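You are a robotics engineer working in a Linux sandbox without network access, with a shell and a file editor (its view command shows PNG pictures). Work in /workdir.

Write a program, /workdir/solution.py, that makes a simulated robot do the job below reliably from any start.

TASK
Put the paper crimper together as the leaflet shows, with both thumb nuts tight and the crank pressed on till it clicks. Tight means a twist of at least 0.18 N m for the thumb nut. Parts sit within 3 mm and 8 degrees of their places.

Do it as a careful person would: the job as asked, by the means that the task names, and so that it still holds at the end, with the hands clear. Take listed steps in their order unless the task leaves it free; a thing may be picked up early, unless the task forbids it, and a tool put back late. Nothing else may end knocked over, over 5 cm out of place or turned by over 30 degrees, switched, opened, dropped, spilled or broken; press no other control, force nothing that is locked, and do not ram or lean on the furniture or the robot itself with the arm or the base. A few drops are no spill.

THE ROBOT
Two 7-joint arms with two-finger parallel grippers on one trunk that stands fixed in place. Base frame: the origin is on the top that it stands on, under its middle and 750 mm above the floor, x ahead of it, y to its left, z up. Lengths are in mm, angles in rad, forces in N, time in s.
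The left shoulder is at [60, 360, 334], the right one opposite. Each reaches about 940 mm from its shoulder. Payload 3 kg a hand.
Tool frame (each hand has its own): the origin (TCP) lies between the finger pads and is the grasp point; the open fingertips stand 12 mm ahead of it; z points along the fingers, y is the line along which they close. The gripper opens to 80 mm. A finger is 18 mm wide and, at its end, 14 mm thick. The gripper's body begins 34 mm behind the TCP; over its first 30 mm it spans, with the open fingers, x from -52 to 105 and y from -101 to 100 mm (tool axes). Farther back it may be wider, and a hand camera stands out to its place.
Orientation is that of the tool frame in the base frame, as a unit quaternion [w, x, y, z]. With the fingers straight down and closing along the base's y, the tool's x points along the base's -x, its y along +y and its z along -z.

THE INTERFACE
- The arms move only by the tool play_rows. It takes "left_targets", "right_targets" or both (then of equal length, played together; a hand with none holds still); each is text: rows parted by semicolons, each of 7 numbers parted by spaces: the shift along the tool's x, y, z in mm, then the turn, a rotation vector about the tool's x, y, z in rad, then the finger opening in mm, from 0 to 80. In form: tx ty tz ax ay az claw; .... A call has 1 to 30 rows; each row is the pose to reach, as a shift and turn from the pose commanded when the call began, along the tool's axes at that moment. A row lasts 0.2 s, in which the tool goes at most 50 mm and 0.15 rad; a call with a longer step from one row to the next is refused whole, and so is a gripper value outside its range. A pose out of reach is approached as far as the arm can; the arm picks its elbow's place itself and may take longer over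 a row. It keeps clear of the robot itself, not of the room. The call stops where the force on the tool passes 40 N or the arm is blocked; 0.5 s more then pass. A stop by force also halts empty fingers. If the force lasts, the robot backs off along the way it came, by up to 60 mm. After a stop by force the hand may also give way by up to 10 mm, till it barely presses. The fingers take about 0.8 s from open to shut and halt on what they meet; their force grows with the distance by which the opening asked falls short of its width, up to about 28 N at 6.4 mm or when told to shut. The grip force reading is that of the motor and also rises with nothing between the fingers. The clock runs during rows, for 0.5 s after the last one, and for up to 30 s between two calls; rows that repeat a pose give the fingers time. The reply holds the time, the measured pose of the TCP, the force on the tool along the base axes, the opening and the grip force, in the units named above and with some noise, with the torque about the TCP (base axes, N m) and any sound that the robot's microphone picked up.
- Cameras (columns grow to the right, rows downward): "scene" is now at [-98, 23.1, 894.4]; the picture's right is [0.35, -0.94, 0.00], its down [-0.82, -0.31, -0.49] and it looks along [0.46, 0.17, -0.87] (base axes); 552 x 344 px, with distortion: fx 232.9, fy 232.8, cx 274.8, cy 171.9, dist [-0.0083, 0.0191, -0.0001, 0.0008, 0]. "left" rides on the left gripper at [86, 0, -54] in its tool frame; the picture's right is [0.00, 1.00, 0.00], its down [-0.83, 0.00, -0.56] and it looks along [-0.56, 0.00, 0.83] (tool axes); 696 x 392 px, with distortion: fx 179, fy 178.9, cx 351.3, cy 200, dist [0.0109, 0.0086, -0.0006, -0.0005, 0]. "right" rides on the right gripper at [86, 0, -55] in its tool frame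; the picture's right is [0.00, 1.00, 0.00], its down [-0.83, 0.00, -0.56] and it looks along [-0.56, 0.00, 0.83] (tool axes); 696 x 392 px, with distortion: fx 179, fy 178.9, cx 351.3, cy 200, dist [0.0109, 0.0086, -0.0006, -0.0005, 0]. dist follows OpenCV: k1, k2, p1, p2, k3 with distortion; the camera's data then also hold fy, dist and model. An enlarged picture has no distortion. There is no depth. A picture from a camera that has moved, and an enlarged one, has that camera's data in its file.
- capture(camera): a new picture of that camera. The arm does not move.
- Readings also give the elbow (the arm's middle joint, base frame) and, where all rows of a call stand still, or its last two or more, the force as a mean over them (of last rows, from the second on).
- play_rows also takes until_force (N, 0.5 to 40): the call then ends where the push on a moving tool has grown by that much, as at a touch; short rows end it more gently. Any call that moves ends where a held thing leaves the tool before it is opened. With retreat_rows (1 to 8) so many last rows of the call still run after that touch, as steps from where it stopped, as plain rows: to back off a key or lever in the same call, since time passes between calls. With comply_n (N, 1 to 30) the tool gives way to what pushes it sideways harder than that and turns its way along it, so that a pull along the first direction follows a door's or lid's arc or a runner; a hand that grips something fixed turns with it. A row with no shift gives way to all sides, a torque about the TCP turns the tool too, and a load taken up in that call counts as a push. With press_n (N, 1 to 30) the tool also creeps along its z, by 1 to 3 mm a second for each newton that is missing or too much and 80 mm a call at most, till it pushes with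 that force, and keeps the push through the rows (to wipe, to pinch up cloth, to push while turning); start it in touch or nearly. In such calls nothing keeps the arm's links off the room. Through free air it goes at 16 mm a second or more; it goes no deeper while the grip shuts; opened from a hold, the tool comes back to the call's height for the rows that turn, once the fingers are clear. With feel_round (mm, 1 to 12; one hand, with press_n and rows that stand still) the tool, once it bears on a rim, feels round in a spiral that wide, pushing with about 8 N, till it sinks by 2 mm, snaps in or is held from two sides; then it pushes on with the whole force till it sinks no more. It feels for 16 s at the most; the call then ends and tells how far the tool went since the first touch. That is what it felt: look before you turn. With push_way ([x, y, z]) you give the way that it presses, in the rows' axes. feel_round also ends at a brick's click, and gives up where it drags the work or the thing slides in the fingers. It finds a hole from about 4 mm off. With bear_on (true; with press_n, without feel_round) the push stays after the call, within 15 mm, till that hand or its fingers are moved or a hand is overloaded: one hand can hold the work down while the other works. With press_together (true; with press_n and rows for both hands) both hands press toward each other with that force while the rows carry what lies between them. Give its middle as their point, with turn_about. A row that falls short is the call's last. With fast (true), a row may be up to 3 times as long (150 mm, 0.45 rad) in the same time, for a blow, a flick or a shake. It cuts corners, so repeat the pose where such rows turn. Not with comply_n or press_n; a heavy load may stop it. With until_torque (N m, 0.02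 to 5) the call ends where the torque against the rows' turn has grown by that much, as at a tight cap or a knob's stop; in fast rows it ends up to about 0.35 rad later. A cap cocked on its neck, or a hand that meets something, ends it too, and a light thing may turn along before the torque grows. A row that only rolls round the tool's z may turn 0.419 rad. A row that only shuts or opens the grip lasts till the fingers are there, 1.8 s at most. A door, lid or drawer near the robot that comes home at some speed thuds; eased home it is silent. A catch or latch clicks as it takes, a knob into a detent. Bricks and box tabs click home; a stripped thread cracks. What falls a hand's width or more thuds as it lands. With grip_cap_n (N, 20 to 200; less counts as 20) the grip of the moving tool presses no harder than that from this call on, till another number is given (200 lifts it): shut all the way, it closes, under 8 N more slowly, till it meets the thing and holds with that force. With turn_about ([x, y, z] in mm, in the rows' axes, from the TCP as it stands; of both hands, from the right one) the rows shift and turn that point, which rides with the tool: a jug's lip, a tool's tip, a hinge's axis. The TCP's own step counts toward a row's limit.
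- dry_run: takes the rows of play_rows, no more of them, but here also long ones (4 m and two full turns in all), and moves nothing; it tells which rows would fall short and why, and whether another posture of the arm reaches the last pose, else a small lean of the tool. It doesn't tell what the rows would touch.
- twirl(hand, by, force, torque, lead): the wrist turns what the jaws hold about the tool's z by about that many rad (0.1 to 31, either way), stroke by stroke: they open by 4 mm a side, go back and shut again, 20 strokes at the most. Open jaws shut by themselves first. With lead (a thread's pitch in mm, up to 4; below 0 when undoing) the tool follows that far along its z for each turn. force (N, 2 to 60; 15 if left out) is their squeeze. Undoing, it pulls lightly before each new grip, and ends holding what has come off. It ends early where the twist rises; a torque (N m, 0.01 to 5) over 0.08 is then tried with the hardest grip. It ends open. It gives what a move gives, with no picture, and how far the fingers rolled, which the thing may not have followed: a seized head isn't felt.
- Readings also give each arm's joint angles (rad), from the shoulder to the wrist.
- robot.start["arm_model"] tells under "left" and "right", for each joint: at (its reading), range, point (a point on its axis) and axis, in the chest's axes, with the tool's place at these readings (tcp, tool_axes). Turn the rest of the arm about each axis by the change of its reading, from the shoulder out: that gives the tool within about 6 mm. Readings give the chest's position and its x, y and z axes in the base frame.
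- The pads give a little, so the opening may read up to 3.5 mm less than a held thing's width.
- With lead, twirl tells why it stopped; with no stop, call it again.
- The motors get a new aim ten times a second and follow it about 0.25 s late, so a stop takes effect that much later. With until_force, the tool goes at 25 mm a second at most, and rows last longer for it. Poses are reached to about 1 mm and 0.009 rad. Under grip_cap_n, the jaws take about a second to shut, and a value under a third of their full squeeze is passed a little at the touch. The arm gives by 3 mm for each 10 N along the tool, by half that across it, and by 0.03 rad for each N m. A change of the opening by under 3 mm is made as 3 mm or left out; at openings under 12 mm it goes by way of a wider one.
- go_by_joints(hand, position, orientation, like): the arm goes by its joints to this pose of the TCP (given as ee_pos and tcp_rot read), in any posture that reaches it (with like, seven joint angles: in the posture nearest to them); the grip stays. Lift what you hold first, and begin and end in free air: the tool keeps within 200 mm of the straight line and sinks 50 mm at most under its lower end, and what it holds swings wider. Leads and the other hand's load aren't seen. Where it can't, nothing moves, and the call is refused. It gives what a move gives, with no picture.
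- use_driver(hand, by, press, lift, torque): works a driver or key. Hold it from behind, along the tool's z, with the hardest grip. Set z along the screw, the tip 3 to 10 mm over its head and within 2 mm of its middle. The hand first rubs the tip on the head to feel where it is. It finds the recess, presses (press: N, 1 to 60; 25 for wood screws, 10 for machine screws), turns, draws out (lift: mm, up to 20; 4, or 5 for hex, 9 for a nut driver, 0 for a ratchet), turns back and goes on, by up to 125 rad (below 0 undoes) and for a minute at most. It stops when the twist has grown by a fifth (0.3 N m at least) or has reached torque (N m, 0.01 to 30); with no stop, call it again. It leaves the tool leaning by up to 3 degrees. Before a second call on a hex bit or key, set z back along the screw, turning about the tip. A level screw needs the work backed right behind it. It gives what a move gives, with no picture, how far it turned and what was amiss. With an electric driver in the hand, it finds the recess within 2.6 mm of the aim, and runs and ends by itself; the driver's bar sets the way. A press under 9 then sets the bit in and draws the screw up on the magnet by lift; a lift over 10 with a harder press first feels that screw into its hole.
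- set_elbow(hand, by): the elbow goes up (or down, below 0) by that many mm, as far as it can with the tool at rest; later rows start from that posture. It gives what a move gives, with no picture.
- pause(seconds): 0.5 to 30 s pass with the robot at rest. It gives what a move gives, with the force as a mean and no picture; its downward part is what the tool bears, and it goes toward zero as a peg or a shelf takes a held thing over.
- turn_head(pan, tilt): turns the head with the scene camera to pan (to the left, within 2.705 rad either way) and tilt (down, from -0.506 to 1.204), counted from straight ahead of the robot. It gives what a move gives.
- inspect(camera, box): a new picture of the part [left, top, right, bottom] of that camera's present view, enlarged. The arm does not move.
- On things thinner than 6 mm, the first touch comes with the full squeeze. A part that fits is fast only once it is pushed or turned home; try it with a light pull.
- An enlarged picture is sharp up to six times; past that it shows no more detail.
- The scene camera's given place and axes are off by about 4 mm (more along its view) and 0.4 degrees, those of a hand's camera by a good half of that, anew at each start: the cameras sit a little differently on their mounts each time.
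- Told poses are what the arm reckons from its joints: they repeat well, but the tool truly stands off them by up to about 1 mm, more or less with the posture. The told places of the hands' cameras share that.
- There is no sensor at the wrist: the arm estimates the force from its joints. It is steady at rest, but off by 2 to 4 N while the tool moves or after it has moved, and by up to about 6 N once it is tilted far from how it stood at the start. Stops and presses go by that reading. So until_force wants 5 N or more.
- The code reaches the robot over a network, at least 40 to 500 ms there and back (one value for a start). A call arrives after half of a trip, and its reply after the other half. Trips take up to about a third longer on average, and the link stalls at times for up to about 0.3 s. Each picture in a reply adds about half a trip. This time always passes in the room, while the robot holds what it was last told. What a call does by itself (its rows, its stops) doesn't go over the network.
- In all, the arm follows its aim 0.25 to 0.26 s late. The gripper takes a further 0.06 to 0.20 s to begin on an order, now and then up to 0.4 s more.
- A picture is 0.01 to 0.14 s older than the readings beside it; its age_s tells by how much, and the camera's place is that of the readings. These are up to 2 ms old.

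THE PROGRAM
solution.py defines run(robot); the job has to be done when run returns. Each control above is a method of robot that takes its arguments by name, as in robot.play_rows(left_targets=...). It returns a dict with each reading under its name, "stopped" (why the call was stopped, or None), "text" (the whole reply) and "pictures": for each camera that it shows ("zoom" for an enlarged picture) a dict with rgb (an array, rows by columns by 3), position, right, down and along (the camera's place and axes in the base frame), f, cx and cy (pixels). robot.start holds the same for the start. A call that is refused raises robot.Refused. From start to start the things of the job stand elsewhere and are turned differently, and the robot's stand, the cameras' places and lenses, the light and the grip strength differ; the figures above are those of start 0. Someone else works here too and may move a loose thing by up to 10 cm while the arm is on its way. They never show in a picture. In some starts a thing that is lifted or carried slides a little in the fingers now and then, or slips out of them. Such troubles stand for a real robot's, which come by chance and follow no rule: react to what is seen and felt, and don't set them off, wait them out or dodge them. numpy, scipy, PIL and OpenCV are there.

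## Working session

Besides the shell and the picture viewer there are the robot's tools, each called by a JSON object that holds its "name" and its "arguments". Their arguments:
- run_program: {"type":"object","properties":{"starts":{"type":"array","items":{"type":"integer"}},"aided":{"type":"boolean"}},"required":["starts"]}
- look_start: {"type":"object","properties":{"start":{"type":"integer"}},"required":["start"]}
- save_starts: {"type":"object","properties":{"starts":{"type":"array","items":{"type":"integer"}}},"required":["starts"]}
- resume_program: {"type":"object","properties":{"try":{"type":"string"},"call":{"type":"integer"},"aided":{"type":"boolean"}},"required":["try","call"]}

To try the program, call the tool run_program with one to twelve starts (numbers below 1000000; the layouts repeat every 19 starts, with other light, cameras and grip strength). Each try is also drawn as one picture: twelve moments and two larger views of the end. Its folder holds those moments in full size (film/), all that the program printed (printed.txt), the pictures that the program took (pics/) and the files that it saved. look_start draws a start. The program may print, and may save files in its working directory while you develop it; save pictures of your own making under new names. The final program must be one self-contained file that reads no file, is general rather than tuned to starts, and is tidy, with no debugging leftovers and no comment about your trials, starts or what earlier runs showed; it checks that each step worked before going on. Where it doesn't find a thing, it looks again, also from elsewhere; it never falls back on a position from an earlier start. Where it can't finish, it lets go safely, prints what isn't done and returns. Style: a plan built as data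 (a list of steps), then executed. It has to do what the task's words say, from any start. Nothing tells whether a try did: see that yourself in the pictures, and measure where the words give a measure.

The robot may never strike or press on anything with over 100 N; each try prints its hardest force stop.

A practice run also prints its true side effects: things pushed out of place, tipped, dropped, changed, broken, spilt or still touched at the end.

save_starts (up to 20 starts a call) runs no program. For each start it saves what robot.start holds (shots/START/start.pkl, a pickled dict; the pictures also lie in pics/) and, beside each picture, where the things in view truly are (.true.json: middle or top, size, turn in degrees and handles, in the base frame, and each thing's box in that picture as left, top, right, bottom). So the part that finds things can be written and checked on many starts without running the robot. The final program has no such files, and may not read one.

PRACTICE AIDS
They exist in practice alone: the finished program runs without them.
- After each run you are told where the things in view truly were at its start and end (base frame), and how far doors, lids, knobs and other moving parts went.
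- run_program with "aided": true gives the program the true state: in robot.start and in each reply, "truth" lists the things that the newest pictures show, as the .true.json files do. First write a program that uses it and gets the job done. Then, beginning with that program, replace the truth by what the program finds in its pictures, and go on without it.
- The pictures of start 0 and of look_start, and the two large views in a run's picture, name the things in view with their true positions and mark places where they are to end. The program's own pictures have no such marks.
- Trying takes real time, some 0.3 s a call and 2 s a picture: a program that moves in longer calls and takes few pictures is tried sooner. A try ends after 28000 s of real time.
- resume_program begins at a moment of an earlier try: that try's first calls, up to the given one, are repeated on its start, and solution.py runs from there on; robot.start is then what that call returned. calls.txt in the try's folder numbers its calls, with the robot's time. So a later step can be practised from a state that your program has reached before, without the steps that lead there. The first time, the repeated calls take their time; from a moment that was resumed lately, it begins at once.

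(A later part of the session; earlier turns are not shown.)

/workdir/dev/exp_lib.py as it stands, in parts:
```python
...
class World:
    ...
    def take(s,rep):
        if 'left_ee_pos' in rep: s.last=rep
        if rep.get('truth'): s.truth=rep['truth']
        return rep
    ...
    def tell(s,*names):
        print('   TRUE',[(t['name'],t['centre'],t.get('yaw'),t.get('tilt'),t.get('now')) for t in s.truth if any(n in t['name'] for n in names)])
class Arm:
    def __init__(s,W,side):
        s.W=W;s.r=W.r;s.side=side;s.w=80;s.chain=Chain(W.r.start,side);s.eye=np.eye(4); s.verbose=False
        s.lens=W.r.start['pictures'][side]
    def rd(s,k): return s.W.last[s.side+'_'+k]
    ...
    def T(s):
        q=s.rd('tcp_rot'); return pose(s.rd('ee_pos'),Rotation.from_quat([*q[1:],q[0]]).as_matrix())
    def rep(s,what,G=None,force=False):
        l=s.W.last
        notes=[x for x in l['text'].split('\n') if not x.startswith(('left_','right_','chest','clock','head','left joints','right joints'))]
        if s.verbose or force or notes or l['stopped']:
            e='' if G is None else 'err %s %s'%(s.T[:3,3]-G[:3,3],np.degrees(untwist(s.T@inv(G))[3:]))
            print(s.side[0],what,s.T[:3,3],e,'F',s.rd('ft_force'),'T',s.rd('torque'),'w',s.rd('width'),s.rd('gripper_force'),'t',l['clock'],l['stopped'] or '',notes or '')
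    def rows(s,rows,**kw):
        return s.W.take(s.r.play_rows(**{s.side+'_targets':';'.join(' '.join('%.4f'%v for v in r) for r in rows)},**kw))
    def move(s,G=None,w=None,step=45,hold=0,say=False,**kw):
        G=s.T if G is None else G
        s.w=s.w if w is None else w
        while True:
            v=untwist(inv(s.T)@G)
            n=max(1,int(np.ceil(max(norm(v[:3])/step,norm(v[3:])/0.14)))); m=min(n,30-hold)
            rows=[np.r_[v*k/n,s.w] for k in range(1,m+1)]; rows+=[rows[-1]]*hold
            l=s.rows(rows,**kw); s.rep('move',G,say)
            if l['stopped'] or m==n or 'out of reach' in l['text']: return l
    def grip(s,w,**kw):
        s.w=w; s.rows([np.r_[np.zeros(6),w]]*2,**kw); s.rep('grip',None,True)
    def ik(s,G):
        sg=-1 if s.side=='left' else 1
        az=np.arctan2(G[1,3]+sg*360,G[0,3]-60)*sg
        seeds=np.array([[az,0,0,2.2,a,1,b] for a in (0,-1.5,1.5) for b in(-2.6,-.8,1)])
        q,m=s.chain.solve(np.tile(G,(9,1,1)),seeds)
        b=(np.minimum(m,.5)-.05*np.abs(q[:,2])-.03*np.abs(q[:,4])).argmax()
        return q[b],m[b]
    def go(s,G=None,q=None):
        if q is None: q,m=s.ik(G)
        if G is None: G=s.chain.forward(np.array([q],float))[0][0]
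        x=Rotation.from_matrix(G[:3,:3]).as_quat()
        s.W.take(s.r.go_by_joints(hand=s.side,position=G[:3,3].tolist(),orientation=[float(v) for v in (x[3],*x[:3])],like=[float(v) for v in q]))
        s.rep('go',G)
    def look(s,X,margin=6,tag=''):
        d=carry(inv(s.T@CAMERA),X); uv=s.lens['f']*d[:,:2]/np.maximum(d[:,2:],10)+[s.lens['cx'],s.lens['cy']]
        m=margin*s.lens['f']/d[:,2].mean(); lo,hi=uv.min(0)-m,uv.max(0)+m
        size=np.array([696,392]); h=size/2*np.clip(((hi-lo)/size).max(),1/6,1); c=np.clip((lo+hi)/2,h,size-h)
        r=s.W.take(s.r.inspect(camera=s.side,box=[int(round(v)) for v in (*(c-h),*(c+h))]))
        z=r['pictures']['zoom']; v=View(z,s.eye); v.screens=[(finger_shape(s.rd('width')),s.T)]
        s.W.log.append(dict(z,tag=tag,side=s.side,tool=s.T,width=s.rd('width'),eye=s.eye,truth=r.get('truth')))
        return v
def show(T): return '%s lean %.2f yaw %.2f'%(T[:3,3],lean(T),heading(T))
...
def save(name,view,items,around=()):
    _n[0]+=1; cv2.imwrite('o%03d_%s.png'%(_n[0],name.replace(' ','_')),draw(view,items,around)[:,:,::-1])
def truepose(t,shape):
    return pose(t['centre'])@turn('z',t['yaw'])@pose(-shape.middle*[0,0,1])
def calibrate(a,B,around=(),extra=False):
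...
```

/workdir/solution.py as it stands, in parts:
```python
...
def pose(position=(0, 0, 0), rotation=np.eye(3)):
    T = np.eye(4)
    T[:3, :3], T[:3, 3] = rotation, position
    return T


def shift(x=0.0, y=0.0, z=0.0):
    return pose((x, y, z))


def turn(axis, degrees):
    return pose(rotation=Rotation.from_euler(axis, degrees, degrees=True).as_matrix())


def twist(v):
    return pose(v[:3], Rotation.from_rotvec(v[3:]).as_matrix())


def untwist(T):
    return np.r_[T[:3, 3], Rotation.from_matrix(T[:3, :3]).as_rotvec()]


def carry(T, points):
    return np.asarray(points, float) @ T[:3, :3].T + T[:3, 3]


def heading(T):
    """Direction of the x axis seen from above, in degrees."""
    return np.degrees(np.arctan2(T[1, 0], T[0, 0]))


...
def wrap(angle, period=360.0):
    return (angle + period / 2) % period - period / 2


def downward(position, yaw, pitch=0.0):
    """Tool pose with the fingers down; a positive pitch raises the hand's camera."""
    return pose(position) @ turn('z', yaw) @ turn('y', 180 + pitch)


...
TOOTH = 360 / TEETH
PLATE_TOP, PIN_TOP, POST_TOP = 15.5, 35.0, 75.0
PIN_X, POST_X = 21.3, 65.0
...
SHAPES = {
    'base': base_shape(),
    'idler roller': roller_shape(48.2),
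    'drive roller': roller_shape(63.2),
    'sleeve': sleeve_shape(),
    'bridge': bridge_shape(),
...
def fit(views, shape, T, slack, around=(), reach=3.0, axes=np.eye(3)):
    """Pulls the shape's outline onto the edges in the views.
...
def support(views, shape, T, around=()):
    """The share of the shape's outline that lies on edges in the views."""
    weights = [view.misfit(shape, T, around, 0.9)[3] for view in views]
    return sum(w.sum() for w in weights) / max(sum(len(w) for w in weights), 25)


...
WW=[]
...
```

```bash
cd /workdir; cat runs/008_start7/printed.txt | cut -c1-260 | tail -50; cat runs/007_start8/solution.py | tail -75
```

```text
r move [238.4 276.4 121. ] err [ -3.16 -48.12  80.31] [ 0.11  0.24 39.29] F [-0.4, -0.3, -0.1] T [0.07, -0.12, -0.08] w 64.0 0.2 t 44.8  ['right hand out of reach, approached as far as the arm can: row 1 (row 1: the arm would meet the other arm; short by 19.0 
r move [238.4 276.4 121. ] err [ -3.16 -48.12  80.31] [ 0.11  0.24 39.29] F [-0.4, -0.3, -0.1] T [0.07, -0.12, -0.07] w 64.0 0.1 t 45.8  ['right hand out of reach, approached as far as the arm can: row 1 (row 1: the arm would meet the other arm; short by 19.0 
r grip [238.4 276.4 121. ]  F [-0.4, -0.3, -0.1] T [0.08, -0.13, -0.08] w 0.0 26.0 t 47.5  
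r move [238.4 276.4 121. ] err [ -3.16 -48.12 -19.69] [ 0.11  0.24 39.29] F [-0.5, -0.3, -0.1] T [0.07, -0.12, -0.08] w 0.0 26.0 t 48.5  ['right hand out of reach, approached as far as the arm can: row 1 (row 1: the arm would meet the other arm; short by 10.0 
r move [304.5  56.1 126. ] err [ 0.12 -0.49  0.23] [ 0.24 -0.08 -0.19] F [-0.2, 0.2, 1.0] T [0.09, -0.03, 0.08] w 0.0 26.0 t 50.4  
held [-1.35 -2.07 -0.43 -3.05  3.21 -0.41] in tool [-42.21 -23.27 114.32] [-43.1  -20.97 114.76] 0.10896725151996511
base [304.2   35.03  -0.57] lean 0.30 yaw -90.70
r move [277.9  19.  152.8] err [-0.29 -0.02 -0.08] [-0.31  0.12 -0.21] F [0.4, 0.0, 0.0] T [0.0, 0.0, 0.09] w 0.0 26.2 t 53.4  
dx 2.0
r move [277.6  19.5 143.6] err [-0.59  0.48  0.72] [-0.14  0.12 -0.2 ] F [0.5, -0.2, 0.5] T [0.11, 0.11, 0.13] w 0.0 25.8 t 56.2  
base [304.26  34.9    0.37] lean 0.15 yaw -90.81
r move [278.2  19.4 153.7] err [0.47 0.41 0.03] [-0.31  0.12 -0.21] F [-0.1, -0.9, 1.5] T [0.16, -0.06, 0.06] w 0.0 26.0 t 59.7  
dx 1.4
r move [277.7  19.1 144.1] err [-0.03  0.11  0.43] [ 0.26  0.2  -0.19] F [-0.1, -0.2, 0.8] T [0.14, 0.0, 0.07] w 0.0 26.5 t 62.6  
base [304.38  34.5    0.41] lean 0.18 yaw -90.81
r move [277.6  18.1 153.5] err [ 0.35 -0.51 -0.2 ] [-0.22  0.2  -0.21] F [0.5, 0.3, 0.4] T [-0.08, 0.06, 0.09] w 0.0 25.8 t 65.9  
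dx 0.8
r move [277.   18.7 144.7] err [-0.25  0.09  1.  ] [0.01 0.13 0.13] F [0.3, -0.1, 1.1] T [0.1, 0.0, 0.05] w 0.0 26.4 t 68.7  
base [304.21  34.72   0.52] lean 0.19 yaw -90.77
r move [275.9  18.9 154. ] err [-0.36  0.07  0.19] [ 0.02 -0.2  -0.19] F [-0.1, -0.1, 0.0] T [0.09, -0.11, -0.03] w 0.0 26.3 t 72.0  
r move [276.8  18.6 143.5] err [ 0.54 -0.23 -0.31] [ 0.02 -0.2  -0.19] F [-0.4, -0.5, 1.6] T [0.03, -0.09, 0.08] w 0.0 26.2 t 74.2  
r move [276.5  18.8 129.6] err [ 0.24 -0.03 -0.21] [0.09 0.38 0.29] F [-0.1, 0.0, -0.1] T [0.12, -0.14, 0.04] w 0.0 25.2 t 77.0  
   at height -2.332654444837228
r grip [276.4  18.8 129.5]  F [-0.2, 0.0, -0.2] T [0.12, -0.14, 0.06] w 59.5 0.0 t 78.8  
placed [-19.54   0.2   13.15] lean 1.75 yaw 9.90 0.05522452717923741
   TRUE [('crimper base', [304.0, 35.0, 38.0], -91.0, 0, None), ('idler roller', [241.0, 324.0, 30.0], -54.0, 0, None), ('drive roller', [300.0, 205.0, 38.0], -18.0, 0, None), ('roller board', [315.0, 245.0, 11.0], -90.0, 0, None)]
drive roller [300.59 205.2    5.37] lean 0.22 yaw -17.80 0.8279361208065911
r move [301.5 205.8  39.5] err [0.91 0.6  0.13] [-0.14 -0.21  0.4 ] F [-1.4, -0.3, 1.4] T [0.02, -0.12, -0.02] w 63.3 0.0 t 87.3  
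r move [300.1 204.8  39.6] err [-0.49 -0.4   0.23] [-0.17  0.3  -0.17] F [-0.6, -0.4, 1.3] T [0.04, -0.04, 0.07] w 63.3 0.0 t 88.3  
r grip [300.3 204.9  39.7]  F [-0.7, -0.3, 1.5] T [0.04, -0.04, 0.06] w 45.8 36.5 t 90.5  
r move [300.7 204.4 139.4] err [ 0.11 -0.8   0.03] [ 0.1   0.06 -0.01] F [-1.2, -0.2, -0.8] T [0.02, 0.03, -0.08] w 45.8 36.5 t 91.9  
r move [304.1  13.5 126.6] err [ 0.19  0.02 -0.09] [ 0.24 -0.24 -0.03] F [-0.8, 0.4, 0.9] T [-0.01, 0.01, -0.03] w 45.8 37.3 t 93.8  
held [-0.4  -1.18  1.26  0.07  0.03 -0.21] in tool [-0.58 -0.2  34.33] [ 0.67 -0.08 33.08] 0.8565922791851844
base [304.18  34.79   0.29] lean 0.16 yaw -90.70
r move [303.6  14.4  89.1] err [-0.17 -0.09  0.61] [-0.12  0.33  0.04] F [-0.3, -0.4, 0.4] T [0.05, -0.13, 0.1] w 45.8 37.4 t 96.5  
r move [304.   14.8  79.3] err [ 0.23  0.31 -0.19] [-0.03 -0.24  0.04] F [-0.2, -0.9, 0.5] T [0.12, -0.05, 0.01] w 45.8 36.4 t 98.7  
r move [304.2  14.   71.5] err [ 0.43 -0.49  0.01] [0.04 0.33 0.04] F [-0.7, -0.6, 0.6] T [0.23, -0.13, -0.05] w 45.8 37.3 t 100.6  
r move [303.4  14.8  61.8] err [-0.37  0.31  0.31] [-0.03 -0.24  0.04] F [0.0, -0.6, 0.2] T [0.1, 0.0, -0.04] w 45.8 37.1 t 102.8  
r move [303.4  14.9  50.5] err [-0.37  0.41  3.01] [-0.03 -0.24  0.04] F [-1.7, -0.3, 1.9] T [0.05, -0.26, 0.11] w 45.8 36.8 t 105.5 stopped in row 10 (right hand): the force on the tool changed by as much as was asked; the commanded pose now lies on the row's
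   at height 1.0094242364955335
r grip [303.4  14.9  50.5]  F [-1.6, -0.3, 1.6] T [0.04, -0.28, 0.1] w 59.8 0.0 t 106.9  
placed [20.61  0.34 16.22] lean 0.29 yaw 105.98 0.9185520660231606
   TRUE [('crimper base', [304.0, 35.0, 38.0], -91.0, 0, None), ('idler roller', [241.0, 324.0, 30.0], -54.0, 0, None), ('drive roller', [304.0, 15.0, 49.0], 15.0, 0, None), ('roller board', [315.0, 245.0, 11.0], -90.0, 0, None)]
r move [242.   36.9  19.7] err [-0.15  1.33  2.55] [-0.16 -0.49  0.62] F [0.0, 2.0, 5.6] T [-0.13, -0.37, 0.29] w 0.0 19.9 t 111.6  
r move [243.5  37.   19.4] err [-1.    0.13 -0.31] [-0.08  0.08  0.16] F [-1.9, 3.1, 5.5] T [-0.09, -0.25, 0.26] w 0.0 19.8 t 113.6  
r move [245.6  37.   19.7] err [-0.4   0.03  0.29] [ 0.   -0.16  0.  ] F [-3.9, 2.9, 6.0] T [-0.11, -0.4, 0.22] w 0.0 20.1 t 115.5  
r move [247.1  36.7  20.1] err [-1.   -0.27  0.39] [-0.08  0.08 -0.  ] F [-5.8, 3.7, 6.6] T [-0.08, -0.35, 0.21] w 0.0 19.6 t 117.5  
r move [247.2  36.8  20.1] err [-2.4   0.13 -0.01] [-0.08  0.08 -0.08] F [-11.9, 1.7, 8.0] T [-0.12, -0.33, 0.13] w 0.0 20.2 t 119.5  
r move [249.7  36.1  20. ] err [ 0.   -0.67 -0.11] [-0.    0.16 -0.08] F [-14.3, 0.9, 11.4] T [-0.04, -0.21, 0.09] w 0.0 19.9 t 121.4  
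   TRUE [('crimper base', [307.0, 34.0, 38.0], -90.0, 0, None)]
            for q7 in (-2.6,-.8,1):
                q=np.tile([0,0,0,2.2,q5,1.0,q7],(n,1));q[:,0]=az;seeds.append(q)
        q,m=s.chain.solve(np.tile(P,(9,1)),np.tile(Rs,(9,1,1)),np.concatenate(seeds))
        q=q.reshape(9,n,7);m=m.reshape(9,n)
        sc=np.minimum(m,.5)-.05*np.abs(q[:,:,2])-.03*np.abs(q[:,:,4])
        b=sc.argmax(0)
        return q[b,np.arange(n)],m[b,np.arange(n)]
    def go(s,p,R):
        q,m=s.ik(p,R); t0=time.time()
        try:
            l=s.W.take(s.r.go_by_joints(hand=s.side,position=[float(v) for v in p],orientation=Rquat(R),like=[float(v) for v in q[0]]))
        except s.r.Refused as e:
            print(s.side,'go refused',np.array(p),q,m,e); return None
        s.rep('go',p,R,t0); print('     like',q[0],m)
        return l
    def cam(s):
        p,R=s.meas(); st=s.r.start['pictures'][s.side]
        return dict(position=p+R@[86,0,-54.5],right=R@[0,1,0],down=R@[-.8267,0,-.5626],along=R@[-.5626,0,.8267],f=st['f'],cx=st['cx'],cy=st['cy'])
    def zoom(s,X,mag=6,tag=''):
        u,v=proj(s.cam(),X); w=348/mag;h=196/mag
        u=np.clip(u,w,696-w);v=np.clip(v,h,392-h)
        r=s.W.take(s.r.inspect(camera=s.side,box=[int(u-w),int(v-h),int(u+w),int(v+h)]))
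        z=dict(r['pictures']['zoom']); z.update(tag=tag,side=s.side,tool=s.meas(),width=s.W.last[s.side+'_width'],truth=dict(s.W.truth),aim=np.array(X,float))
        s.W.log.append(z)
        return z
    def aimpose(s,X,dist,yaw,pitch):
        R=down(yaw,pitch)
        c=np.array(X,float)-dist*(R@[-.5626,0,.8267])
        return c-R@[86,0,-54.5],R
def run(robot):
    W=World(robot); L=Arm(W,'left');R=Arm(W,'right')
    import builtins
    out=open('moves.txt','w')
    def quiet(*a): builtins.print(*a,file=out)
    globals()['print']=quiet
    for a in (L,R):
        p,_=a.meas(); a.move([p[0],p[1],max(p[2],340)])
    def goq(a,q):
        p,Rm,_,_=a.chain.forward(np.array([q],float))
        try: W.take(robot.go_by_joints(hand=a.side,position=p[0].tolist(),orientation=Rquat(Rm[0]),like=q))
        except robot.Refused as e: builtins.print('refused',a.side,q,e)
    def park(a):
        goq(a,[-.9,-.6,0,2.42,0,1.32,0]); goq(a,[-2.3,-.6,0,2.42,0,1.32,0])
    park(L);park(R)
    W.take(robot.turn_head(pan=0.0,tilt=1.15))
    rep=W.take(robot.capture(camera='scene')); cam=rep['pictures']['scene']
    W.log.append(dict(cam,tag='full',side='scene',truth=dict(W.truth)))
    for x in (200,380):
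        for y in (320,30,-260):
            z=dict(W.scene([x,y,0],1230/cam['f'],cam)['pictures']['zoom']); z.update(tag='tile',side='scene',truth=dict(W.truth)); W.log.append(z)
    T=dict(W.truth)
    B=T['crimper base']; b=np.array(B['centre']); b[2]=12
    for a,names in ((R,['idler roller','drive roller','bridge plate']),(L,['spacer sleeve0','spacer sleeve1','thumb nut0','thumb nut1','crank'])):
        az0=60 if a is R else -60
        goq(a,[-.6,-.6,0,2.42,0,1.32,0])
        a.go([b[0],b[1],250],down(az0))
        y0=90 if a is R else -90
        a.move([b[0],b[1],120],down(y0))
        a.zoom(b,2.2,'base')
        a.move(None,down(0)); a.zoom(b,2.6,'base')
        a.move(None,down(-y0*.67)); a.zoom(b,2.2,'base')
        for n in names:
            c=np.array(T[n]['centre'])
            h=max(100,c[2]+90)
            sh=np.array([60,-360 if a is R else 360])
            az=np.degrees(np.arctan2(*(c[:2]-sh)[::-1]))
            a.move([c[0],c[1],h],down(az))
            mag=2.2 if 'bridge' in n else 4
            a.zoom(c,mag,n)
            a.move(None,down(az+(60 if a is R else -60))); a.zoom(c,mag,n)
        p,_=a.meas(); a.move([300,p[1]*.5,350],down(az0))
        if a is R: park(a)
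    for z in W.log: z['truth']=T
    pickle.dump(W.log,open('log.pkl','wb'))
    out.close()
```

```bash
cd /workdir; cat > dev/exp2.py <<'E'
def main(robot):
    W=World(robot); WW.append(W); L=Arm(W,'left');R=Arm(W,'right')
    for a in (L,R): a.move(pose([*a.T[:2,3],345],a.T[:3,:3]))
    L.go(q=[-.9,-.6,0,2.42,0,1.32,0]); 
    R.go(downward([300,30,200],90))
    C=R.T.copy(); C0=C.copy()
    def do(v,n=1,hold=0,**kw):
        nonlocal C
        v=np.array(v,float); rows=[np.r_[v*k/n,60] for k in range(1,n+1)]; rows+=[rows[-1]]*hold
        R.rows(rows,**kw); C=C@twist(v); e=untwist(inv(C)@R.T); m=untwist(inv(C0)@R.T)
        print(v*[1,1,1,1e3,1e3,1e3],n,hold,'meas',m*[1,1,1,1e3,1e3,1e3],'err',e*[1,1,1,1e3,1e3,1e3],W.last['clock'])
    for k in range(2): do([0]*6)
    for k in range(6): do([.25,0,0,0,0,0])
    for k in range(3): do([-.5,0,0,0,0,0])
    for k in range(6): do([0,0,0,.002,0,0])
    for k in range(3): do([0,0,0,-.004,0,0])
    for k in range(4): do([0,0,0,0,.003,0])
    do([0,0,40,0,0,0]); do([0]*6); do([0]*6,hold=4)
    do([30,30,-40,0,0,0],n=2); do([0]*6)
    do([-30,-30,40,0,0,0],n=2,hold=2); do([0]*6)
    do([0,0,10,0,0,0],n=7,until_force=6); do([0]*6)
    do([0.3,-.4,10,0.003,0.004,0],n=7,until_force=6); do([0]*6)
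    do([100,0,0,0,0,.5],n=4); do([0]*6)
    print(W.last['text'])
E
cat src/10* src/20* src/30* src/50* dev/exp_lib.py dev/exp2.py > solution.py
```

```text
(no output)
```

{"name": "run_program", "arguments": {"starts": [7], "aided": true}}

```text
start 7: the program crashed; ended at 0 s after 0 calls; force stops 0; side effects: none; picture: runs/009_start7/film.png
truly, at the start (base frame, mm): crimper base middle [304.0, 35.0, 38.0], turned -91.0 degrees; idler roller middle [241.0, 324.0, 30.0], turned -54.0 degrees; drive roller middle [300.0, 205.0, 38.0], turned -18.0 degrees; spacer sleeve middle [230.0, -248.0, 26.0], turned 65.0 degrees; spacer sleeve middle [239.0, -187.0, 26.0], turned 26.0 degrees; bridge plate middle [360.0, 245.0, 22.0], turned -90.0 degrees; thumb nut middle [385.0, -124.0, 13.0], turned 171.0 degrees; thumb nut middle [277.0, -131.0, 13.0], turned 4.0 degrees; crank middle [383.0, -235.0, 14.0], turned -46.0 degrees; glue nozzle middle [530.0, -395.0, 169.0], turned to 120.0 degrees (shut 0.0, open 120.0); glue bottle collar middle [530.0, -395.0, 150.0], turned -128.0 degrees; glue bottle middle [530.0, -395.0, 78.0], turned -128.0 degrees; crimper leaflet middle [542.0, 88.0, 133.0], turned -94.0 degrees; narrow three-petal cone middle [650.0, -360.0, 27.0], its own corners [[624.0, -332.0, 2.0], [638.0, -398.0, 2.0], [675.0, -388.0, 2.0], [680.0, -333.0, 1.0]], 67% lying open; wide three-petal cone middle [650.0, -460.0, 18.0], its own corners [[614.0, -426.0, 16.0], [622.0, -500.0, 9.0], [641.0, -500.0, 30.0], [675.0, -454.0, 3.0]], 52% lying open; orange middle [696.0, -576.0, 106.0], turned -41.0 degrees
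truly, at the end (base frame, mm): crimper base middle [304.0, 35.0, 38.0], turned -91.0 degrees; idler roller middle [241.0, 324.0, 30.0], turned -54.0 degrees; drive roller middle [300.0, 205.0, 38.0], turned -18.0 degrees; spacer sleeve middle [230.0, -248.0, 26.0], turned 65.0 degrees; spacer sleeve middle [239.0, -187.0, 26.0], turned 26.0 degrees; bridge plate middle [360.0, 245.0, 22.0], turned -90.0 degrees; thumb nut middle [385.0, -124.0, 13.0], turned 171.0 degrees; thumb nut middle [277.0, -131.0, 13.0], turned 4.0 degrees; crank middle [383.0, -235.0, 14.0], turned -46.0 degrees; glue nozzle middle [530.0, -395.0, 169.0], turned to 120.0 degrees (shut 0.0, open 120.0); glue bottle collar middle [530.0, -395.0, 150.0], turned -128.0 degrees; glue bottle middle [530.0, -395.0, 78.0], turned -128.0 degrees; crimper leaflet middle [542.0, 88.0, 133.0], turned -94.0 degrees; narrow three-petal cone middle [650.0, -360.0, 27.0], its own corners [[624.0, -332.0, 2.0], [638.0, -398.0, 2.0], [675.0, -388.0, 2.0], [680.0, -333.0, 1.0]], 67% lying open; wide three-petal cone middle [650.0, -460.0, 18.0], its own corners [[614.0, -426.0, 16.0], [622.0, -500.0, 9.0], [641.0, -500.0, 30.0], [675.0, -454.0, 3.0]], 52% lying open; orange middle [696.0, -576.0, 106.0], turned -41.0 degrees
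truly, parts that move: glue nozzle turns from 0 (shut) to 120 (open) degrees: 120 at the start, 120 to 120 on the way, 120 at the end
Traceback (most recent call last):
KeyError: 'run'
```

```bash
cd /workdir; cat >> dev/exp_lib.py <<'E'

def run(robot):
    try: main(robot)
    finally: pickle.dump(WW[0].log,open('log.pkl','wb'))
WW=[]
E
cat src/10* src/20* src/30* src/50* dev/exp_lib.py dev/exp2.py > solution.py
```

```text
(no output)
```

{"name": "run_program", "arguments": {"starts": [7], "aided": true}}

```text
start 7: the program ran to its end; ended at 48 s after 41 calls; force stops 0; side effects: none; picture: runs/010_start7/film.png
truly, at the start (base frame, mm): crimper base middle [304.0, 35.0, 38.0], turned -91.0 degrees; idler roller middle [241.0, 324.0, 30.0], turned -54.0 degrees; drive roller middle [300.0, 205.0, 38.0], turned -18.0 degrees; spacer sleeve middle [230.0, -248.0, 26.0], turned 65.0 degrees; spacer sleeve middle [239.0, -187.0, 26.0], turned 26.0 degrees; bridge plate middle [360.0, 245.0, 22.0], turned -90.0 degrees; thumb nut middle [385.0, -124.0, 13.0], turned 171.0 degrees; thumb nut middle [277.0, -131.0, 13.0], turned 4.0 degrees; crank middle [383.0, -235.0, 14.0], turned -46.0 degrees; glue nozzle middle [530.0, -395.0, 169.0], turned to 120.0 degrees (shut 0.0, open 120.0); glue bottle collar middle [530.0, -395.0, 150.0], turned -128.0 degrees; glue bottle middle [530.0, -395.0, 78.0], turned -128.0 degrees; crimper leaflet middle [542.0, 88.0, 133.0], turned -94.0 degrees; narrow three-petal cone middle [650.0, -360.0, 27.0], its own corners [[624.0, -332.0, 2.0], [638.0, -398.0, 2.0], [675.0, -388.0, 2.0], [680.0, -333.0, 1.0]], 67% lying open; wide three-petal cone middle [650.0, -460.0, 18.0], its own corners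 [[614.0, -426.0, 16.0], [622.0, -500.0, 9.0], [641.0, -500.0, 30.0], [675.0, -454.0, 3.0]], 52% lying open; orange middle [696.0, -576.0, 106.0], turned -41.0 degrees
truly, at the end (base frame, mm): crimper base middle [304.0, 35.0, 38.0], turned -91.0 degrees; idler roller middle [241.0, 324.0, 30.0], turned -54.0 degrees; drive roller middle [300.0, 205.0, 38.0], turned -18.0 degrees; spacer sleeve middle [230.0, -248.0, 26.0], turned 65.0 degrees; spacer sleeve middle [239.0, -187.0, 26.0], turned 26.0 degrees; bridge plate middle [360.0, 245.0, 22.0], turned -90.0 degrees; thumb nut middle [385.0, -124.0, 13.0], turned 171.0 degrees; thumb nut middle [277.0, -131.0, 13.0], turned 4.0 degrees; crank middle [383.0, -235.0, 14.0], turned -46.0 degrees; fittings board middle [301.0, -171.0, 12.0], turned -84.0 degrees; crimper leaflet middle [542.0, 88.0, 133.0], turned -94.0 degrees; roller board middle [315.0, 245.0, 11.0], turned -90.0 degrees; flattened three-petal cone middle [650.0, -260.0, 12.0], its own corners [[642.0, -239.0, 1.0], [615.0, -288.0, 0.0], [701.0, -304.0, 5.0], [647.0, -239.0, 3.0]], 64% lying open; rose stem middle [380.0, 655.0, 2.0], turned 2.0 degrees; rose stem middle [380.0, 620.0, 2.0], turned 0.0 degrees; small paper leaf middle [358.0, 545.0, 2.0], its own corners [[349.0, 576.0, 1.0], [342.0, 536.0, 7.0], [367.0, 514.0, 0.0], [375.0, 552.0, 7.0]], 100% lying open
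truly, parts that move: glue nozzle turns from 0 (shut) to 120 (open) degrees: 120 at the start, 120 to 120 on the way, 120 at the end
.2   0.2   2.83  8.48 -1.41] err [ 0.2  -0.2   0.2   2.84 -3.52 -1.4 ] 30.9
[ 0.  0. 40.  0.  0.  0.] 1 0 meas [ 0.9  -0.4  39.4  -1.41 12.73 -2.83] err [ 0.43 -0.4  -0.59 -1.4   0.73 -2.84] 31.9
[0. 0. 0. 0. 0. 0.] 1 0 meas [ 0.9  -0.1  39.7  -1.41 12.73 -2.83] err [ 0.42 -0.1  -0.29 -1.4   0.73 -2.84] 32.8
[0. 0. 0. 0. 0. 0.] 1 4 meas [ 0.9  -0.1  39.7  -1.41 12.73 -2.83] err [ 0.42 -0.1  -0.29 -1.4   0.73 -2.84] 34.6
[ 30.  30. -40.   0.   0.   0.] 2 0 meas [30.1  29.4   0.    1.41  9.9   0.  ] err [ 0.1  -0.6   0.36  1.41 -2.1   0.01] 35.7
[0. 0. 0. 0. 0. 0.] 1 0 meas [30.   29.2   0.2   0.   11.32 -2.83] err [-0.   -0.8   0.56  0.02 -0.68 -2.83] 36.7
[-30. -30.  40.   0.   0.   0.] 2 2 meas [ 0.4  -0.1  40.7  -1.41 12.72 -1.41] err [-0.09 -0.1   0.7  -1.4   0.72 -1.42] 38.3
[0. 0. 0. 0. 0. 0.] 1 0 meas [ 0.4  -0.1  40.6  -1.41 12.72 -1.41] err [-0.09 -0.1   0.6  -1.4   0.72 -1.42] 39.2
[ 0.  0. 10.  0.  0.  0.] 7 0 meas [ 0.4   0.   50.   -1.41 12.72 -1.41] err [-0.2   0.    0.   -1.4   0.72 -1.42] 41.4
[0. 0. 0. 0. 0. 0.] 1 0 meas [ 0.4   0.   49.9  -1.41 12.72 -1.41] err [-0.2   0.   -0.1  -1.4   0.72 -1.42] 42.4
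[ 0.3 -0.4 10.   3.   4.   0. ] 7 0 meas [ 1.3  -0.3  60.   -1.41 12.72 -1.41] err [ 0.28  0.1   0.01 -4.4  -3.28 -1.43] 44.5
[0. 0. 0. 0. 0. 0.] 1 0 meas [ 1.2  -0.2  59.7  -1.41 12.72 -1.41] err [ 0.18  0.2  -0.29 -4.4  -3.28 -1.43] 45.5
[100.   0.   0.   0.   0. 500.] 4 0 meas [101.3   -1.    58.7   10.01  12.87 497.5 ] err [-0.03 -0.66  0.31  2.46 -2.73 -2.45] 47.1
[0. 0. 0. 0. 0. 0.] 1 0 meas [101.    -0.8   58.9    8.58  14.3  504.7 ] err [-0.2  -0.34  0.51  1.39 -0.97  4.74] 48.0
clock: 48.0
left_ee_pos: [290.1, 650.1, 420.3]
left_tcp_rot: [-0.001, -0.434, 0.901, 0.0]
left_ft_force: [1.8, 0.7, 0.5]
left_mean force: [1.79, 0.79, 0.51]
left_torque: [0.09, 0.32, 0.06]
left_width: 80.1
left_gripper_force: 0.0
left_joint angles: [-0.871, -0.599, -0.023, 2.417, -0.014, 1.325, 0.01]
left_elbow: [-11.9, 277.0, 641.9]
right_ee_pos: [300.6, -70.6, 141.1]
right_tcp_rot: [-0.002, -0.508, 0.861, -0.008]
right_ft_force: [0.2, 0.4, -0.2]
right_mean force: [0.27, 0.3, -0.31]
right_torque: [0.04, 0.05, 0.06]
right_width: 59.8
right_gripper_force: 0.1
right_joint angles: [0.853, -0.112, 0.026, 2.796, -0.024, 0.466, -0.166]
right_elbow: [89.1, -322.9, 657.1]
right joints allow a turn about the tool's z of: [2.269, -3.491]
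chest position: [-0.1, -0.1, 334.2]
chest axes: [[1.0, 0.0, 0.0], [0.0, 1.0, 0.0], [0.0, 0.0, 1.0]]
head pan, tilt: [-0.009, 1.136]
```

```bash
cd /workdir; cat runs/010_start7/printed.txt
```

```text
[0. 0. 0. 0. 0. 0.] 1 0 meas [ 0.1  -0.5   0.    2.83  0.   -2.83] err [ 0.1  -0.5   0.    2.83  0.   -2.83] 8.7
[0. 0. 0. 0. 0. 0.] 1 0 meas [ 0.1  -0.5   0.    2.83  0.   -2.83] err [ 0.1  -0.5   0.    2.83  0.   -2.83] 9.7
[0.25 0.   0.   0.   0.   0.  ] 1 0 meas [ 0.6  -0.5   0.2   2.83  0.   -2.83] err [ 0.35 -0.5   0.2   2.83  0.   -2.83] 10.6
[0.25 0.   0.   0.   0.   0.  ] 1 0 meas [ 0.5  -0.4   0.3   2.83  0.   -2.83] err [ 0.   -0.4   0.3   2.83  0.   -2.83] 11.6
[0.25 0.   0.   0.   0.   0.  ] 1 0 meas [ 0.5  -0.4   0.2   2.83  0.   -2.83] err [-0.25 -0.4   0.2   2.83  0.   -2.83] 12.6
[0.25 0.   0.   0.   0.   0.  ] 1 0 meas [ 1.5  -0.3   0.2   2.83  0.   -2.83] err [ 0.5  -0.3   0.2   2.83  0.   -2.83] 13.5
[0.25 0.   0.   0.   0.   0.  ] 1 0 meas [ 1.4  -0.3   0.2   2.83  0.   -2.83] err [ 0.15 -0.3   0.2   2.83  0.   -2.83] 14.5
[0.25 0.   0.   0.   0.   0.  ] 1 0 meas [ 1.4  -0.3   0.2   2.83  0.   -2.83] err [-0.1  -0.3   0.2   2.83  0.   -2.83] 15.5
[-0.5  0.   0.   0.   0.   0. ] 1 0 meas [ 1.4  -0.3   0.2   2.83  0.   -2.83] err [ 0.4  -0.3   0.2   2.83  0.   -2.83] 16.4
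[-0.5  0.   0.   0.   0.   0. ] 1 0 meas [ 0.2  -0.2   0.1   2.83  0.   -2.83] err [-0.3  -0.2   0.1   2.83  0.   -2.83] 17.4
[-0.5  0.   0.   0.   0.   0. ] 1 0 meas [ 0.3  -0.2   0.1   2.83  0.   -2.83] err [ 0.3  -0.2   0.1   2.83  0.   -2.83] 18.4
[0. 0. 0. 2. 0. 0.] 1 0 meas [ 0.3  -0.2   0.1   2.83  0.   -2.83] err [ 0.3  -0.2   0.1   0.83 -0.   -2.83] 19.4
[0. 0. 0. 2. 0. 0.] 1 0 meas [ 0.3  -0.2   0.1   2.83  0.   -2.83] err [ 0.3  -0.2   0.1  -1.17 -0.01 -2.83] 20.3
[0. 0. 0. 2. 0. 0.] 1 0 meas [ 0.3  -0.2   0.1   2.83  0.   -2.83] err [ 0.3  -0.2   0.1  -3.17 -0.01 -2.83] 21.3
[0. 0. 0. 2. 0. 0.] 1 0 meas [ 0.4  -0.1   0.2  11.31  0.   -1.41] err [ 0.4  -0.1   0.2   3.31 -0.01 -1.41] 22.2
[0. 0. 0. 2. 0. 0.] 1 0 meas [ 0.3  -0.1   0.1  11.31  0.   -1.41] err [ 0.3  -0.1   0.1   1.31 -0.01 -1.41] 23.2
[0. 0. 0. 2. 0. 0.] 1 0 meas [ 0.3  -0.1   0.1  11.31  0.   -1.41] err [ 0.3  -0.1   0.1  -0.69 -0.01 -1.41] 24.1
[ 0.  0.  0. -4.  0.  0.] 1 0 meas [ 0.3  -0.1   0.1  11.31  0.   -1.41] err [ 0.3  -0.1   0.1   3.31 -0.01 -1.41] 25.1
[ 0.  0.  0. -4.  0.  0.] 1 0 meas [ 0.2  -0.3   0.1   1.41  1.41 -2.83] err [ 0.2  -0.3   0.1  -2.59  1.41 -2.83] 26.1
[ 0.  0.  0. -4.  0.  0.] 1 0 meas [ 0.3  -0.2   0.2   1.41  1.41 -2.83] err [ 0.3  -0.2   0.2   1.41  1.41 -2.83] 27.0
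[0. 0. 0. 0. 3. 0.] 1 0 meas [ 0.3  -0.2   0.1   1.41  1.41 -2.83] err [ 0.3  -0.2   0.1   1.42 -1.59 -2.83] 28.0
[0. 0. 0. 0. 3. 0.] 1 0 meas [ 0.2  -0.2   0.1   2.83  8.48 -1.41] err [ 0.2  -0.2   0.1   2.83  2.48 -1.4 ] 29.0
[0. 0. 0. 0. 3. 0.] 1 0 meas [ 0.2  -0.2   0.2   2.83  8.48 -1.41] err [ 0.2  -0.2   0.2   2.83 -0.52 -1.4 ] 30.0
[0. 0. 0. 0. 3. 0.] 1 0 meas [ 0.2  -0.2   0.2   2.83  8.48 -1.41] err [ 0.2  -0.2   0.2   2.84 -3.52 -1.4 ] 30.9
[ 0.  0. 40.  0.  0.  0.] 1 0 meas [ 0.9  -0.4  39.4  -1.41 12.73 -2.83] err [ 0.43 -0.4  -0.59 -1.4   0.73 -2.84] 31.9
[0. 0. 0. 0. 0. 0.] 1 0 meas [ 0.9  -0.1  39.7  -1.41 12.73 -2.83] err [ 0.42 -0.1  -0.29 -1.4   0.73 -2.84] 32.8
[0. 0. 0. 0. 0. 0.] 1 4 meas [ 0.9  -0.1  39.7  -1.41 12.73 -2.83] err [ 0.42 -0.1  -0.29 -1.4   0.73 -2.84] 34.6
[ 30.  30. -40.   0.   0.   0.] 2 0 meas [30.1  29.4   0.    1.41  9.9   0.  ] err [ 0.1  -0.6   0.36  1.41 -2.1   0.01] 35.7
[0. 0. 0. 0. 0. 0.] 1 0 meas [30.   29.2   0.2   0.   11.32 -2.83] err [-0.   -0.8   0.56  0.02 -0.68 -2.83] 36.7
[-30. -30.  40.   0.   0.   0.] 2 2 meas [ 0.4  -0.1  40.7  -1.41 12.72 -1.41] err [-0.09 -0.1   0.7  -1.4   0.72 -1.42] 38.3
[0. 0. 0. 0. 0. 0.] 1 0 meas [ 0.4  -0.1  40.6  -1.41 12.72 -1.41] err [-0.09 -0.1   0.6  -1.4   0.72 -1.42] 39.2
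[ 0.  0. 10.  0.  0.  0.] 7 0 meas [ 0.4   0.   50.   -1.41 12.72 -1.41] err [-0.2   0.    0.   -1.4   0.72 -1.42] 41.4
[0. 0. 0. 0. 0. 0.] 1 0 meas [ 0.4   0.   49.9  -1.41 12.72 -1.41] err [-0.2   0.   -0.1  -1.4   0.72 -1.42] 42.4
[ 0.3 -0.4 10.   3.   4.   0. ] 7 0 meas [ 1.3  -0.3  60.   -1.41 12.72 -1.41] err [ 0.28  0.1   0.01 -4.4  -3.28 -1.43] 44.5
[0. 0. 0. 0. 0. 0.] 1 0 meas [ 1.2  -0.2  59.7  -1.41 12.72 -1.41] err [ 0.18  0.2  -0.29 -4.4  -3.28 -1.43] 45.5
[100.   0.   0.   0.   0. 500.] 4 0 meas [101.3   -1.    58.7   10.01  12.87 497.5 ] err [-0.03 -0.66  0.31  2.46 -2.73 -2.45] 47.1
[0. 0. 0. 0. 0. 0.] 1 0 meas [101.    -0.8   58.9    8.58  14.3  504.7 ] err [-0.2  -0.34  0.51  1.39 -0.97  4.74] 48.0
clock: 48.0
left_ee_pos: [290.1, 650.1, 420.3]
left_tcp_rot: [-0.001, -0.434, 0.901, 0.0]
left_ft_force: [1.8, 0.7, 0.5]
left_mean force: [1.79, 0.79, 0.51]
left_torque: [0.09, 0.32, 0.06]
left_width: 80.1
left_gripper_force: 0.0
left_joint angles: [-0.871, -0.599, -0.023, 2.417, -0.014, 1.325, 0.01]
left_elbow: [-11.9, 277.0, 641.9]
right_ee_pos: [300.6, -70.6, 141.1]
right_tcp_rot: [-0.002, -0.508, 0.861, -0.008]
right_ft_force: [0.2, 0.4, -0.2]
right_mean force: [0.27, 0.3, -0.31]
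right_torque: [0.04, 0.05, 0.06]
right_width: 59.8
right_gripper_force: 0.1
right_joint angles: [0.853, -0.112, 0.026, 2.796, -0.024, 0.466, -0.166]
right_elbow: [89.1, -322.9, 657.1]
right joints allow a turn about the tool's z of: [2.269, -3.491]
chest position: [-0.1, -0.1, 334.2]
chest axes: [[1.0, 0.0, 0.0], [0.0, 1.0, 0.0], [0.0, 0.0, 1.0]]
head pan, tilt: [-0.009, 1.136]
```

```bash
cd /workdir; python3 - <<'E'
s=open('dev/exp_lib.py').read()
s=s.replace("s.verbose=False\n","s.verbose=False; s.C=s.T\n")
old=s[s.index("    def rows(s,rows"):s.index("    def grip(s")]
new='''    def rows(s,rows,**kw):
        l=s.W.take(s.r.play_rows(**{s.side+'_targets':';'.join(' '.join('%.4f'%v for v in r) for r in rows)},**kw))
        s.C=s.C@twist(np.array(rows[-1][:6]))
        if l['stopped'] or 'out of reach' in l['text'] or 'press_n' in kw or 'comply_n' in kw: s.C=s.T
        return l
    def move(s,G=None,w=None,step=45,hold=0,say=False,**kw):
        G=s.C if G is None else G
        s.w=s.w if w is None else w
        while True:
            v=untwist(inv(s.C)@G)
            n=max(1,int(np.ceil(max(norm(v[:3])/step,norm(v[3:])/0.14)))); m=min(n,30-hold)
            rows=[np.r_[v*k/n,s.w] for k in range(1,m+1)]; rows+=[rows[-1]]*hold
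            l=s.rows(rows,**kw); s.rep('move',G,say)
            if l['stopped'] or m==n or 'out of reach' in l['text']: return l
    def fine(s,G):
        s.go(G,q=s.rd('joint angles'),say=True)
    def park(s):
        s.move(pose([300,s.T[1,3]*.5,350],s.C[:3,:3])) if s.T[2,3]<340 else None
        s.go(q=[-.9,-.6,0,2.42,0,1.32,0]); s.go(q=[-2.3,-.6,0,2.42,0,1.32,0])
    def unpark(s): s.go(q=[-.6,-.6,0,2.42,0,1.32,0])
'''
s=s.replace(old,new)
s=s.replace("def go(s,G=None,q=None):","def go(s,G=None,q=None,say=False):").replace("s.rep('go',G)","s.rep('go',G,say); s.C=G.copy()")
s=s.replace("if not x.startswith(('left_','right_','chest','clock','head','left joints','right joints'))]","if not x.startswith(('left_','right_','chest','clock','head','left joints','right joints'))]; notes=[x[:400] for x in notes]")
open('dev/exp_lib.py','w').write(s)
E
cat > dev/exp3.py <<'E'
def main(robot):
    W=World(robot); WW.append(W); L=Arm(W,'left');R=Arm(W,'right')
    for a in (L,R): a.move(pose([*a.T[:2,3],345],a.T[:3,:3]))
    L.park(); R.go(q=[-.3,-.6,0,2.42,0,1.32,0])
    W.take(robot.capture(camera='scene')); TR=W.truth
    def tr(n,k=0): return [t for t in TR if t['name']==n][k]
    B=truepose(tr('crimper base'),SHAPES['base']); B[2,3]=0
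    R.go(downward(B[:3,3]+[0,0,250],heading(B)%180))
    B=calibrate(R,B)
    yb=heading(B)%180
    placed=[]
    def pick(a,name,P,yaw,z,w,d=50,hov=115):
        S=SHAPES[name]
        a.move(downward(P[:3,3]+[0,0,hov],yaw+d),w=w); v1=a.look(carry(P,S.skin),10,name)
        a.move(downward(P[:3,3]+[0,0,hov],yaw)); v2=a.look(carry(P,S.skin),10,name)
        P=fit([v1,v2],S,P,[5,5,5,5,5,10]); print(name,show(P),support([v1,v2],S,P))
        if 'roller' in name: yaw=yaw+wrap(heading(P)+90+TOOTH/2-yaw,TOOTH)
        if 'bridge' in name: yaw=yaw+wrap(heading(P)-yaw,180)
        a.move(downward(P[:3,3]+[0,0,z+25],yaw)); G=downward(P[:3,3]+[0,0,z],yaw); a.move(G,step=15,say=True)
        a.grip(0); H=inv(a.T)@P
        a.move(shift(z=120)@G)
        return H
    def held(a,name,H):
        S=SHAPES[name]
        v=a.look(carry(a.T@H,S.skin),6,'held'); P2=fit([v],S,a.T@H,[1,1,.3,2,2,3]); H2=inv(a.T)@P2
        print('held',H[:3,3],H2[:3,3],show(P2),support([v],S,P2)); save('held',v,[(S,P2)])
        return H2
    def rebase(a,B,extra=()):
        vb=a.look(carry(B,SHAPES['base'].skin),4,'base'); B=fit([vb],SHAPES['base'],B,[3,3,.1,.1,.1,2],placed+list(extra)); print('base',show(B))
        save('base',vb,[(SHAPES['base'],B)]+placed,placed+list(extra)); return B
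    for name,px,yaw in(('idler roller',-PIN_X,90),('drive roller',PIN_X,70)):
        S=SHAPES[name]
        H=pick(R,name,truepose(tr(name),S),yaw,34,64,d=-30)
        R.move(downward(carry(B,[px,0,PLATE_TOP+110]),yb),say=True)
        H2=held(R,name,H); B=rebase(R,B,[(S,R.T@H2)])
        seat=B@shift(px,0,PLATE_TOP+.6)
        yawp=heading(downward([0,0,0],yb)@H2)
        if placed:
            ph=heading(placed[0][1])-heading(B); want=heading(B)+TOOTH/2-ph
            yawp+=wrap(want-yawp,TOOTH)
        def tool(h,dx=0): return pose(seat[:3,3]+[dx,0,h])@turn('z',yawp)@inv(H2)
        if not placed:
            for dx in (2.0,1.5,1.0):
                R.move(tool(23,dx)); R.fine(tool(23,dx)); print('dx',dx)
                R.move(tool(13,dx),step=1,until_force=6,say=True)
                R.move(shift(z=10)@R.C)
                B=rebase(R,B,[(S,R.T@H2)]); seat=B@shift(px,0,PLATE_TOP+.6)
        else:
            R.move(tool(39)); R.fine(tool(39)); R.move(tool(30),step=1.5,until_force=6,say=True)
        R.move(tool(22),say=True)
        R.move(tool(-2),step=1.5,until_force=6,say=True)
        print('   at height',(R.T@H2)[2,3]-seat[2,3]); P=R.T@H2
        R.grip(60); R.move(shift(z=70)@R.C)
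        v=R.look(carry(P,S.skin),10,name); P=fit([v],S,P,[2,2,2,3,3,10]); print('placed',show(inv(B)@P),support([v],S,P)); W.tell('base','roller')
        placed.append((S,P))
    R.park(); L.unpark(); L.go(downward(B[:3,3]+[0,0,250],yb-180))
    B=calibrate(L,B,placed)
    for k,px in enumerate((-POST_X,POST_X)):
        name='sleeve'; S=SHAPES[name]
        H=pick(L,name,truepose(tr('spacer sleeve',1-k),S),-80,33,34,d=30)
        L.move(downward(carry(B,[px,0,POST_TOP+60]),yb-180),say=True)
        H2=held(L,name,H); B=rebase(L,B,[(S,L.T@H2)])
        seat=B@shift(px,0,PLATE_TOP); yawp=heading(downward([0,0,0],yb-180)@H2)
        def tool(h,dx=0): return pose(seat[:3,3]+[dx,0,h])@turn('z',yawp)@inv(H2)
        L.move(tool(63)); L.fine(tool(63))
        L.move(tool(50),step=1.5,until_force=6,say=True)
        L.move(tool(-2),step=4,until_force=6,say=True)
        print('   at height',(L.T@H2)[2,3]-seat[2,3]); P=L.T@H2
        L.grip(32); L.move(shift(z=80)@L.C)
        v=L.look(carry(P,S.skin),10,name); P=fit([v],S,P,[2,2,2,3,3,.1],placed); print('placed',show(inv(B)@P),support([v],S,P,placed)); W.tell('base','sleeve')
        placed.append((S,P))
    L.park(); R.unpark(); R.go(downward(B[:3,3]+[0,0,250],yb))
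    name='bridge'; S=SHAPES[name]
    H=pick(R,name,truepose(tr('bridge plate'),S),90,14.5,44,d=-50)
    R.move(downward(carry(B,[0,0,POST_TOP+50]),yb),say=True)
    H2=held(R,name,H); B=rebase(R,B,[(S,R.T@H2)])
    seat=B@shift(0,0,PLATE_TOP+39); yawp=heading(B)+wrap(heading(R.T@H2)-heading(B)+90,180)*0+(0 if abs(wrap(heading(R.T@H2)-heading(B)))<90 else 180)
    def tool(h,dx=0): return pose(seat[:3,3]+[dx,0,h])@turn('z',yawp)@inv(H2)
    R.move(tool(28)); R.fine(tool(28))
    R.move(tool(-2),step=1.2,until_force=6,say=True)
    print('   at height',(R.T@H2)[2,3]-seat[2,3]); P=R.T@H2
    R.grip(44); R.move(shift(z=70)@R.C)
    v=R.look(carry(P,S.skin),10,name); P=fit([v],S,P,[2,2,2,3,3,3],placed); print('placed',show(inv(B)@P),support([v],S,P,placed)); W.tell('base','bridge','roller')
    save('bridge',v,[(S,P)],placed)
    placed.append((S,P))
    R.park(); L.unpark(); L.go(downward(B[:3,3]+[0,0,250],yb-180))
    for k,px in enumerate((-POST_X,POST_X)):
        name='thumb nut'; S=SHAPES[name]
        H=pick(L,name,truepose(tr('thumb nut',k),S),-80,16,44,d=30,hov=100)
        L.move(downward(carry(B,[px,0,POST_TOP+50]),yb-180),say=True)
        H2=held(L,name,H); B=rebase(L,B,[(S,L.T@H2)])
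        seat=B@shift(px,0,POST_TOP); yawp=heading(downward([0,0,0],yb-180)@H2)
        def tool(h,dx=0): return pose(seat[:3,3]+[dx,0,h])@turn('z',yawp)@inv(H2)
        L.move(tool(4)); L.fine(tool(4))
        L.move(tool(-14),step=1,until_force=6,say=True)
        print('   at height',(L.T@H2)[2,3]-seat[2,3]); 
        L.look(carry(L.T@H2,S.skin),20,name); W.tell('base','nut')
        for j in range(4):
            l=W.take(robot.twirl(hand='left',by=25,force=15,torque=.25,lead=1.25)); L.C=L.T; L.rep('twirl',None,True)
            L.look(carry(L.T@H2,S.skin),20,name); W.tell('base','nut')
            if l['stopped'] or 'twist' in l['text']: break
        L.w=44; L.move(shift(z=70)@L.C)
E
cat src/10* src/20* src/30* src/50* dev/exp_lib.py dev/exp3.py > solution.py
```

```text
(no output)
```

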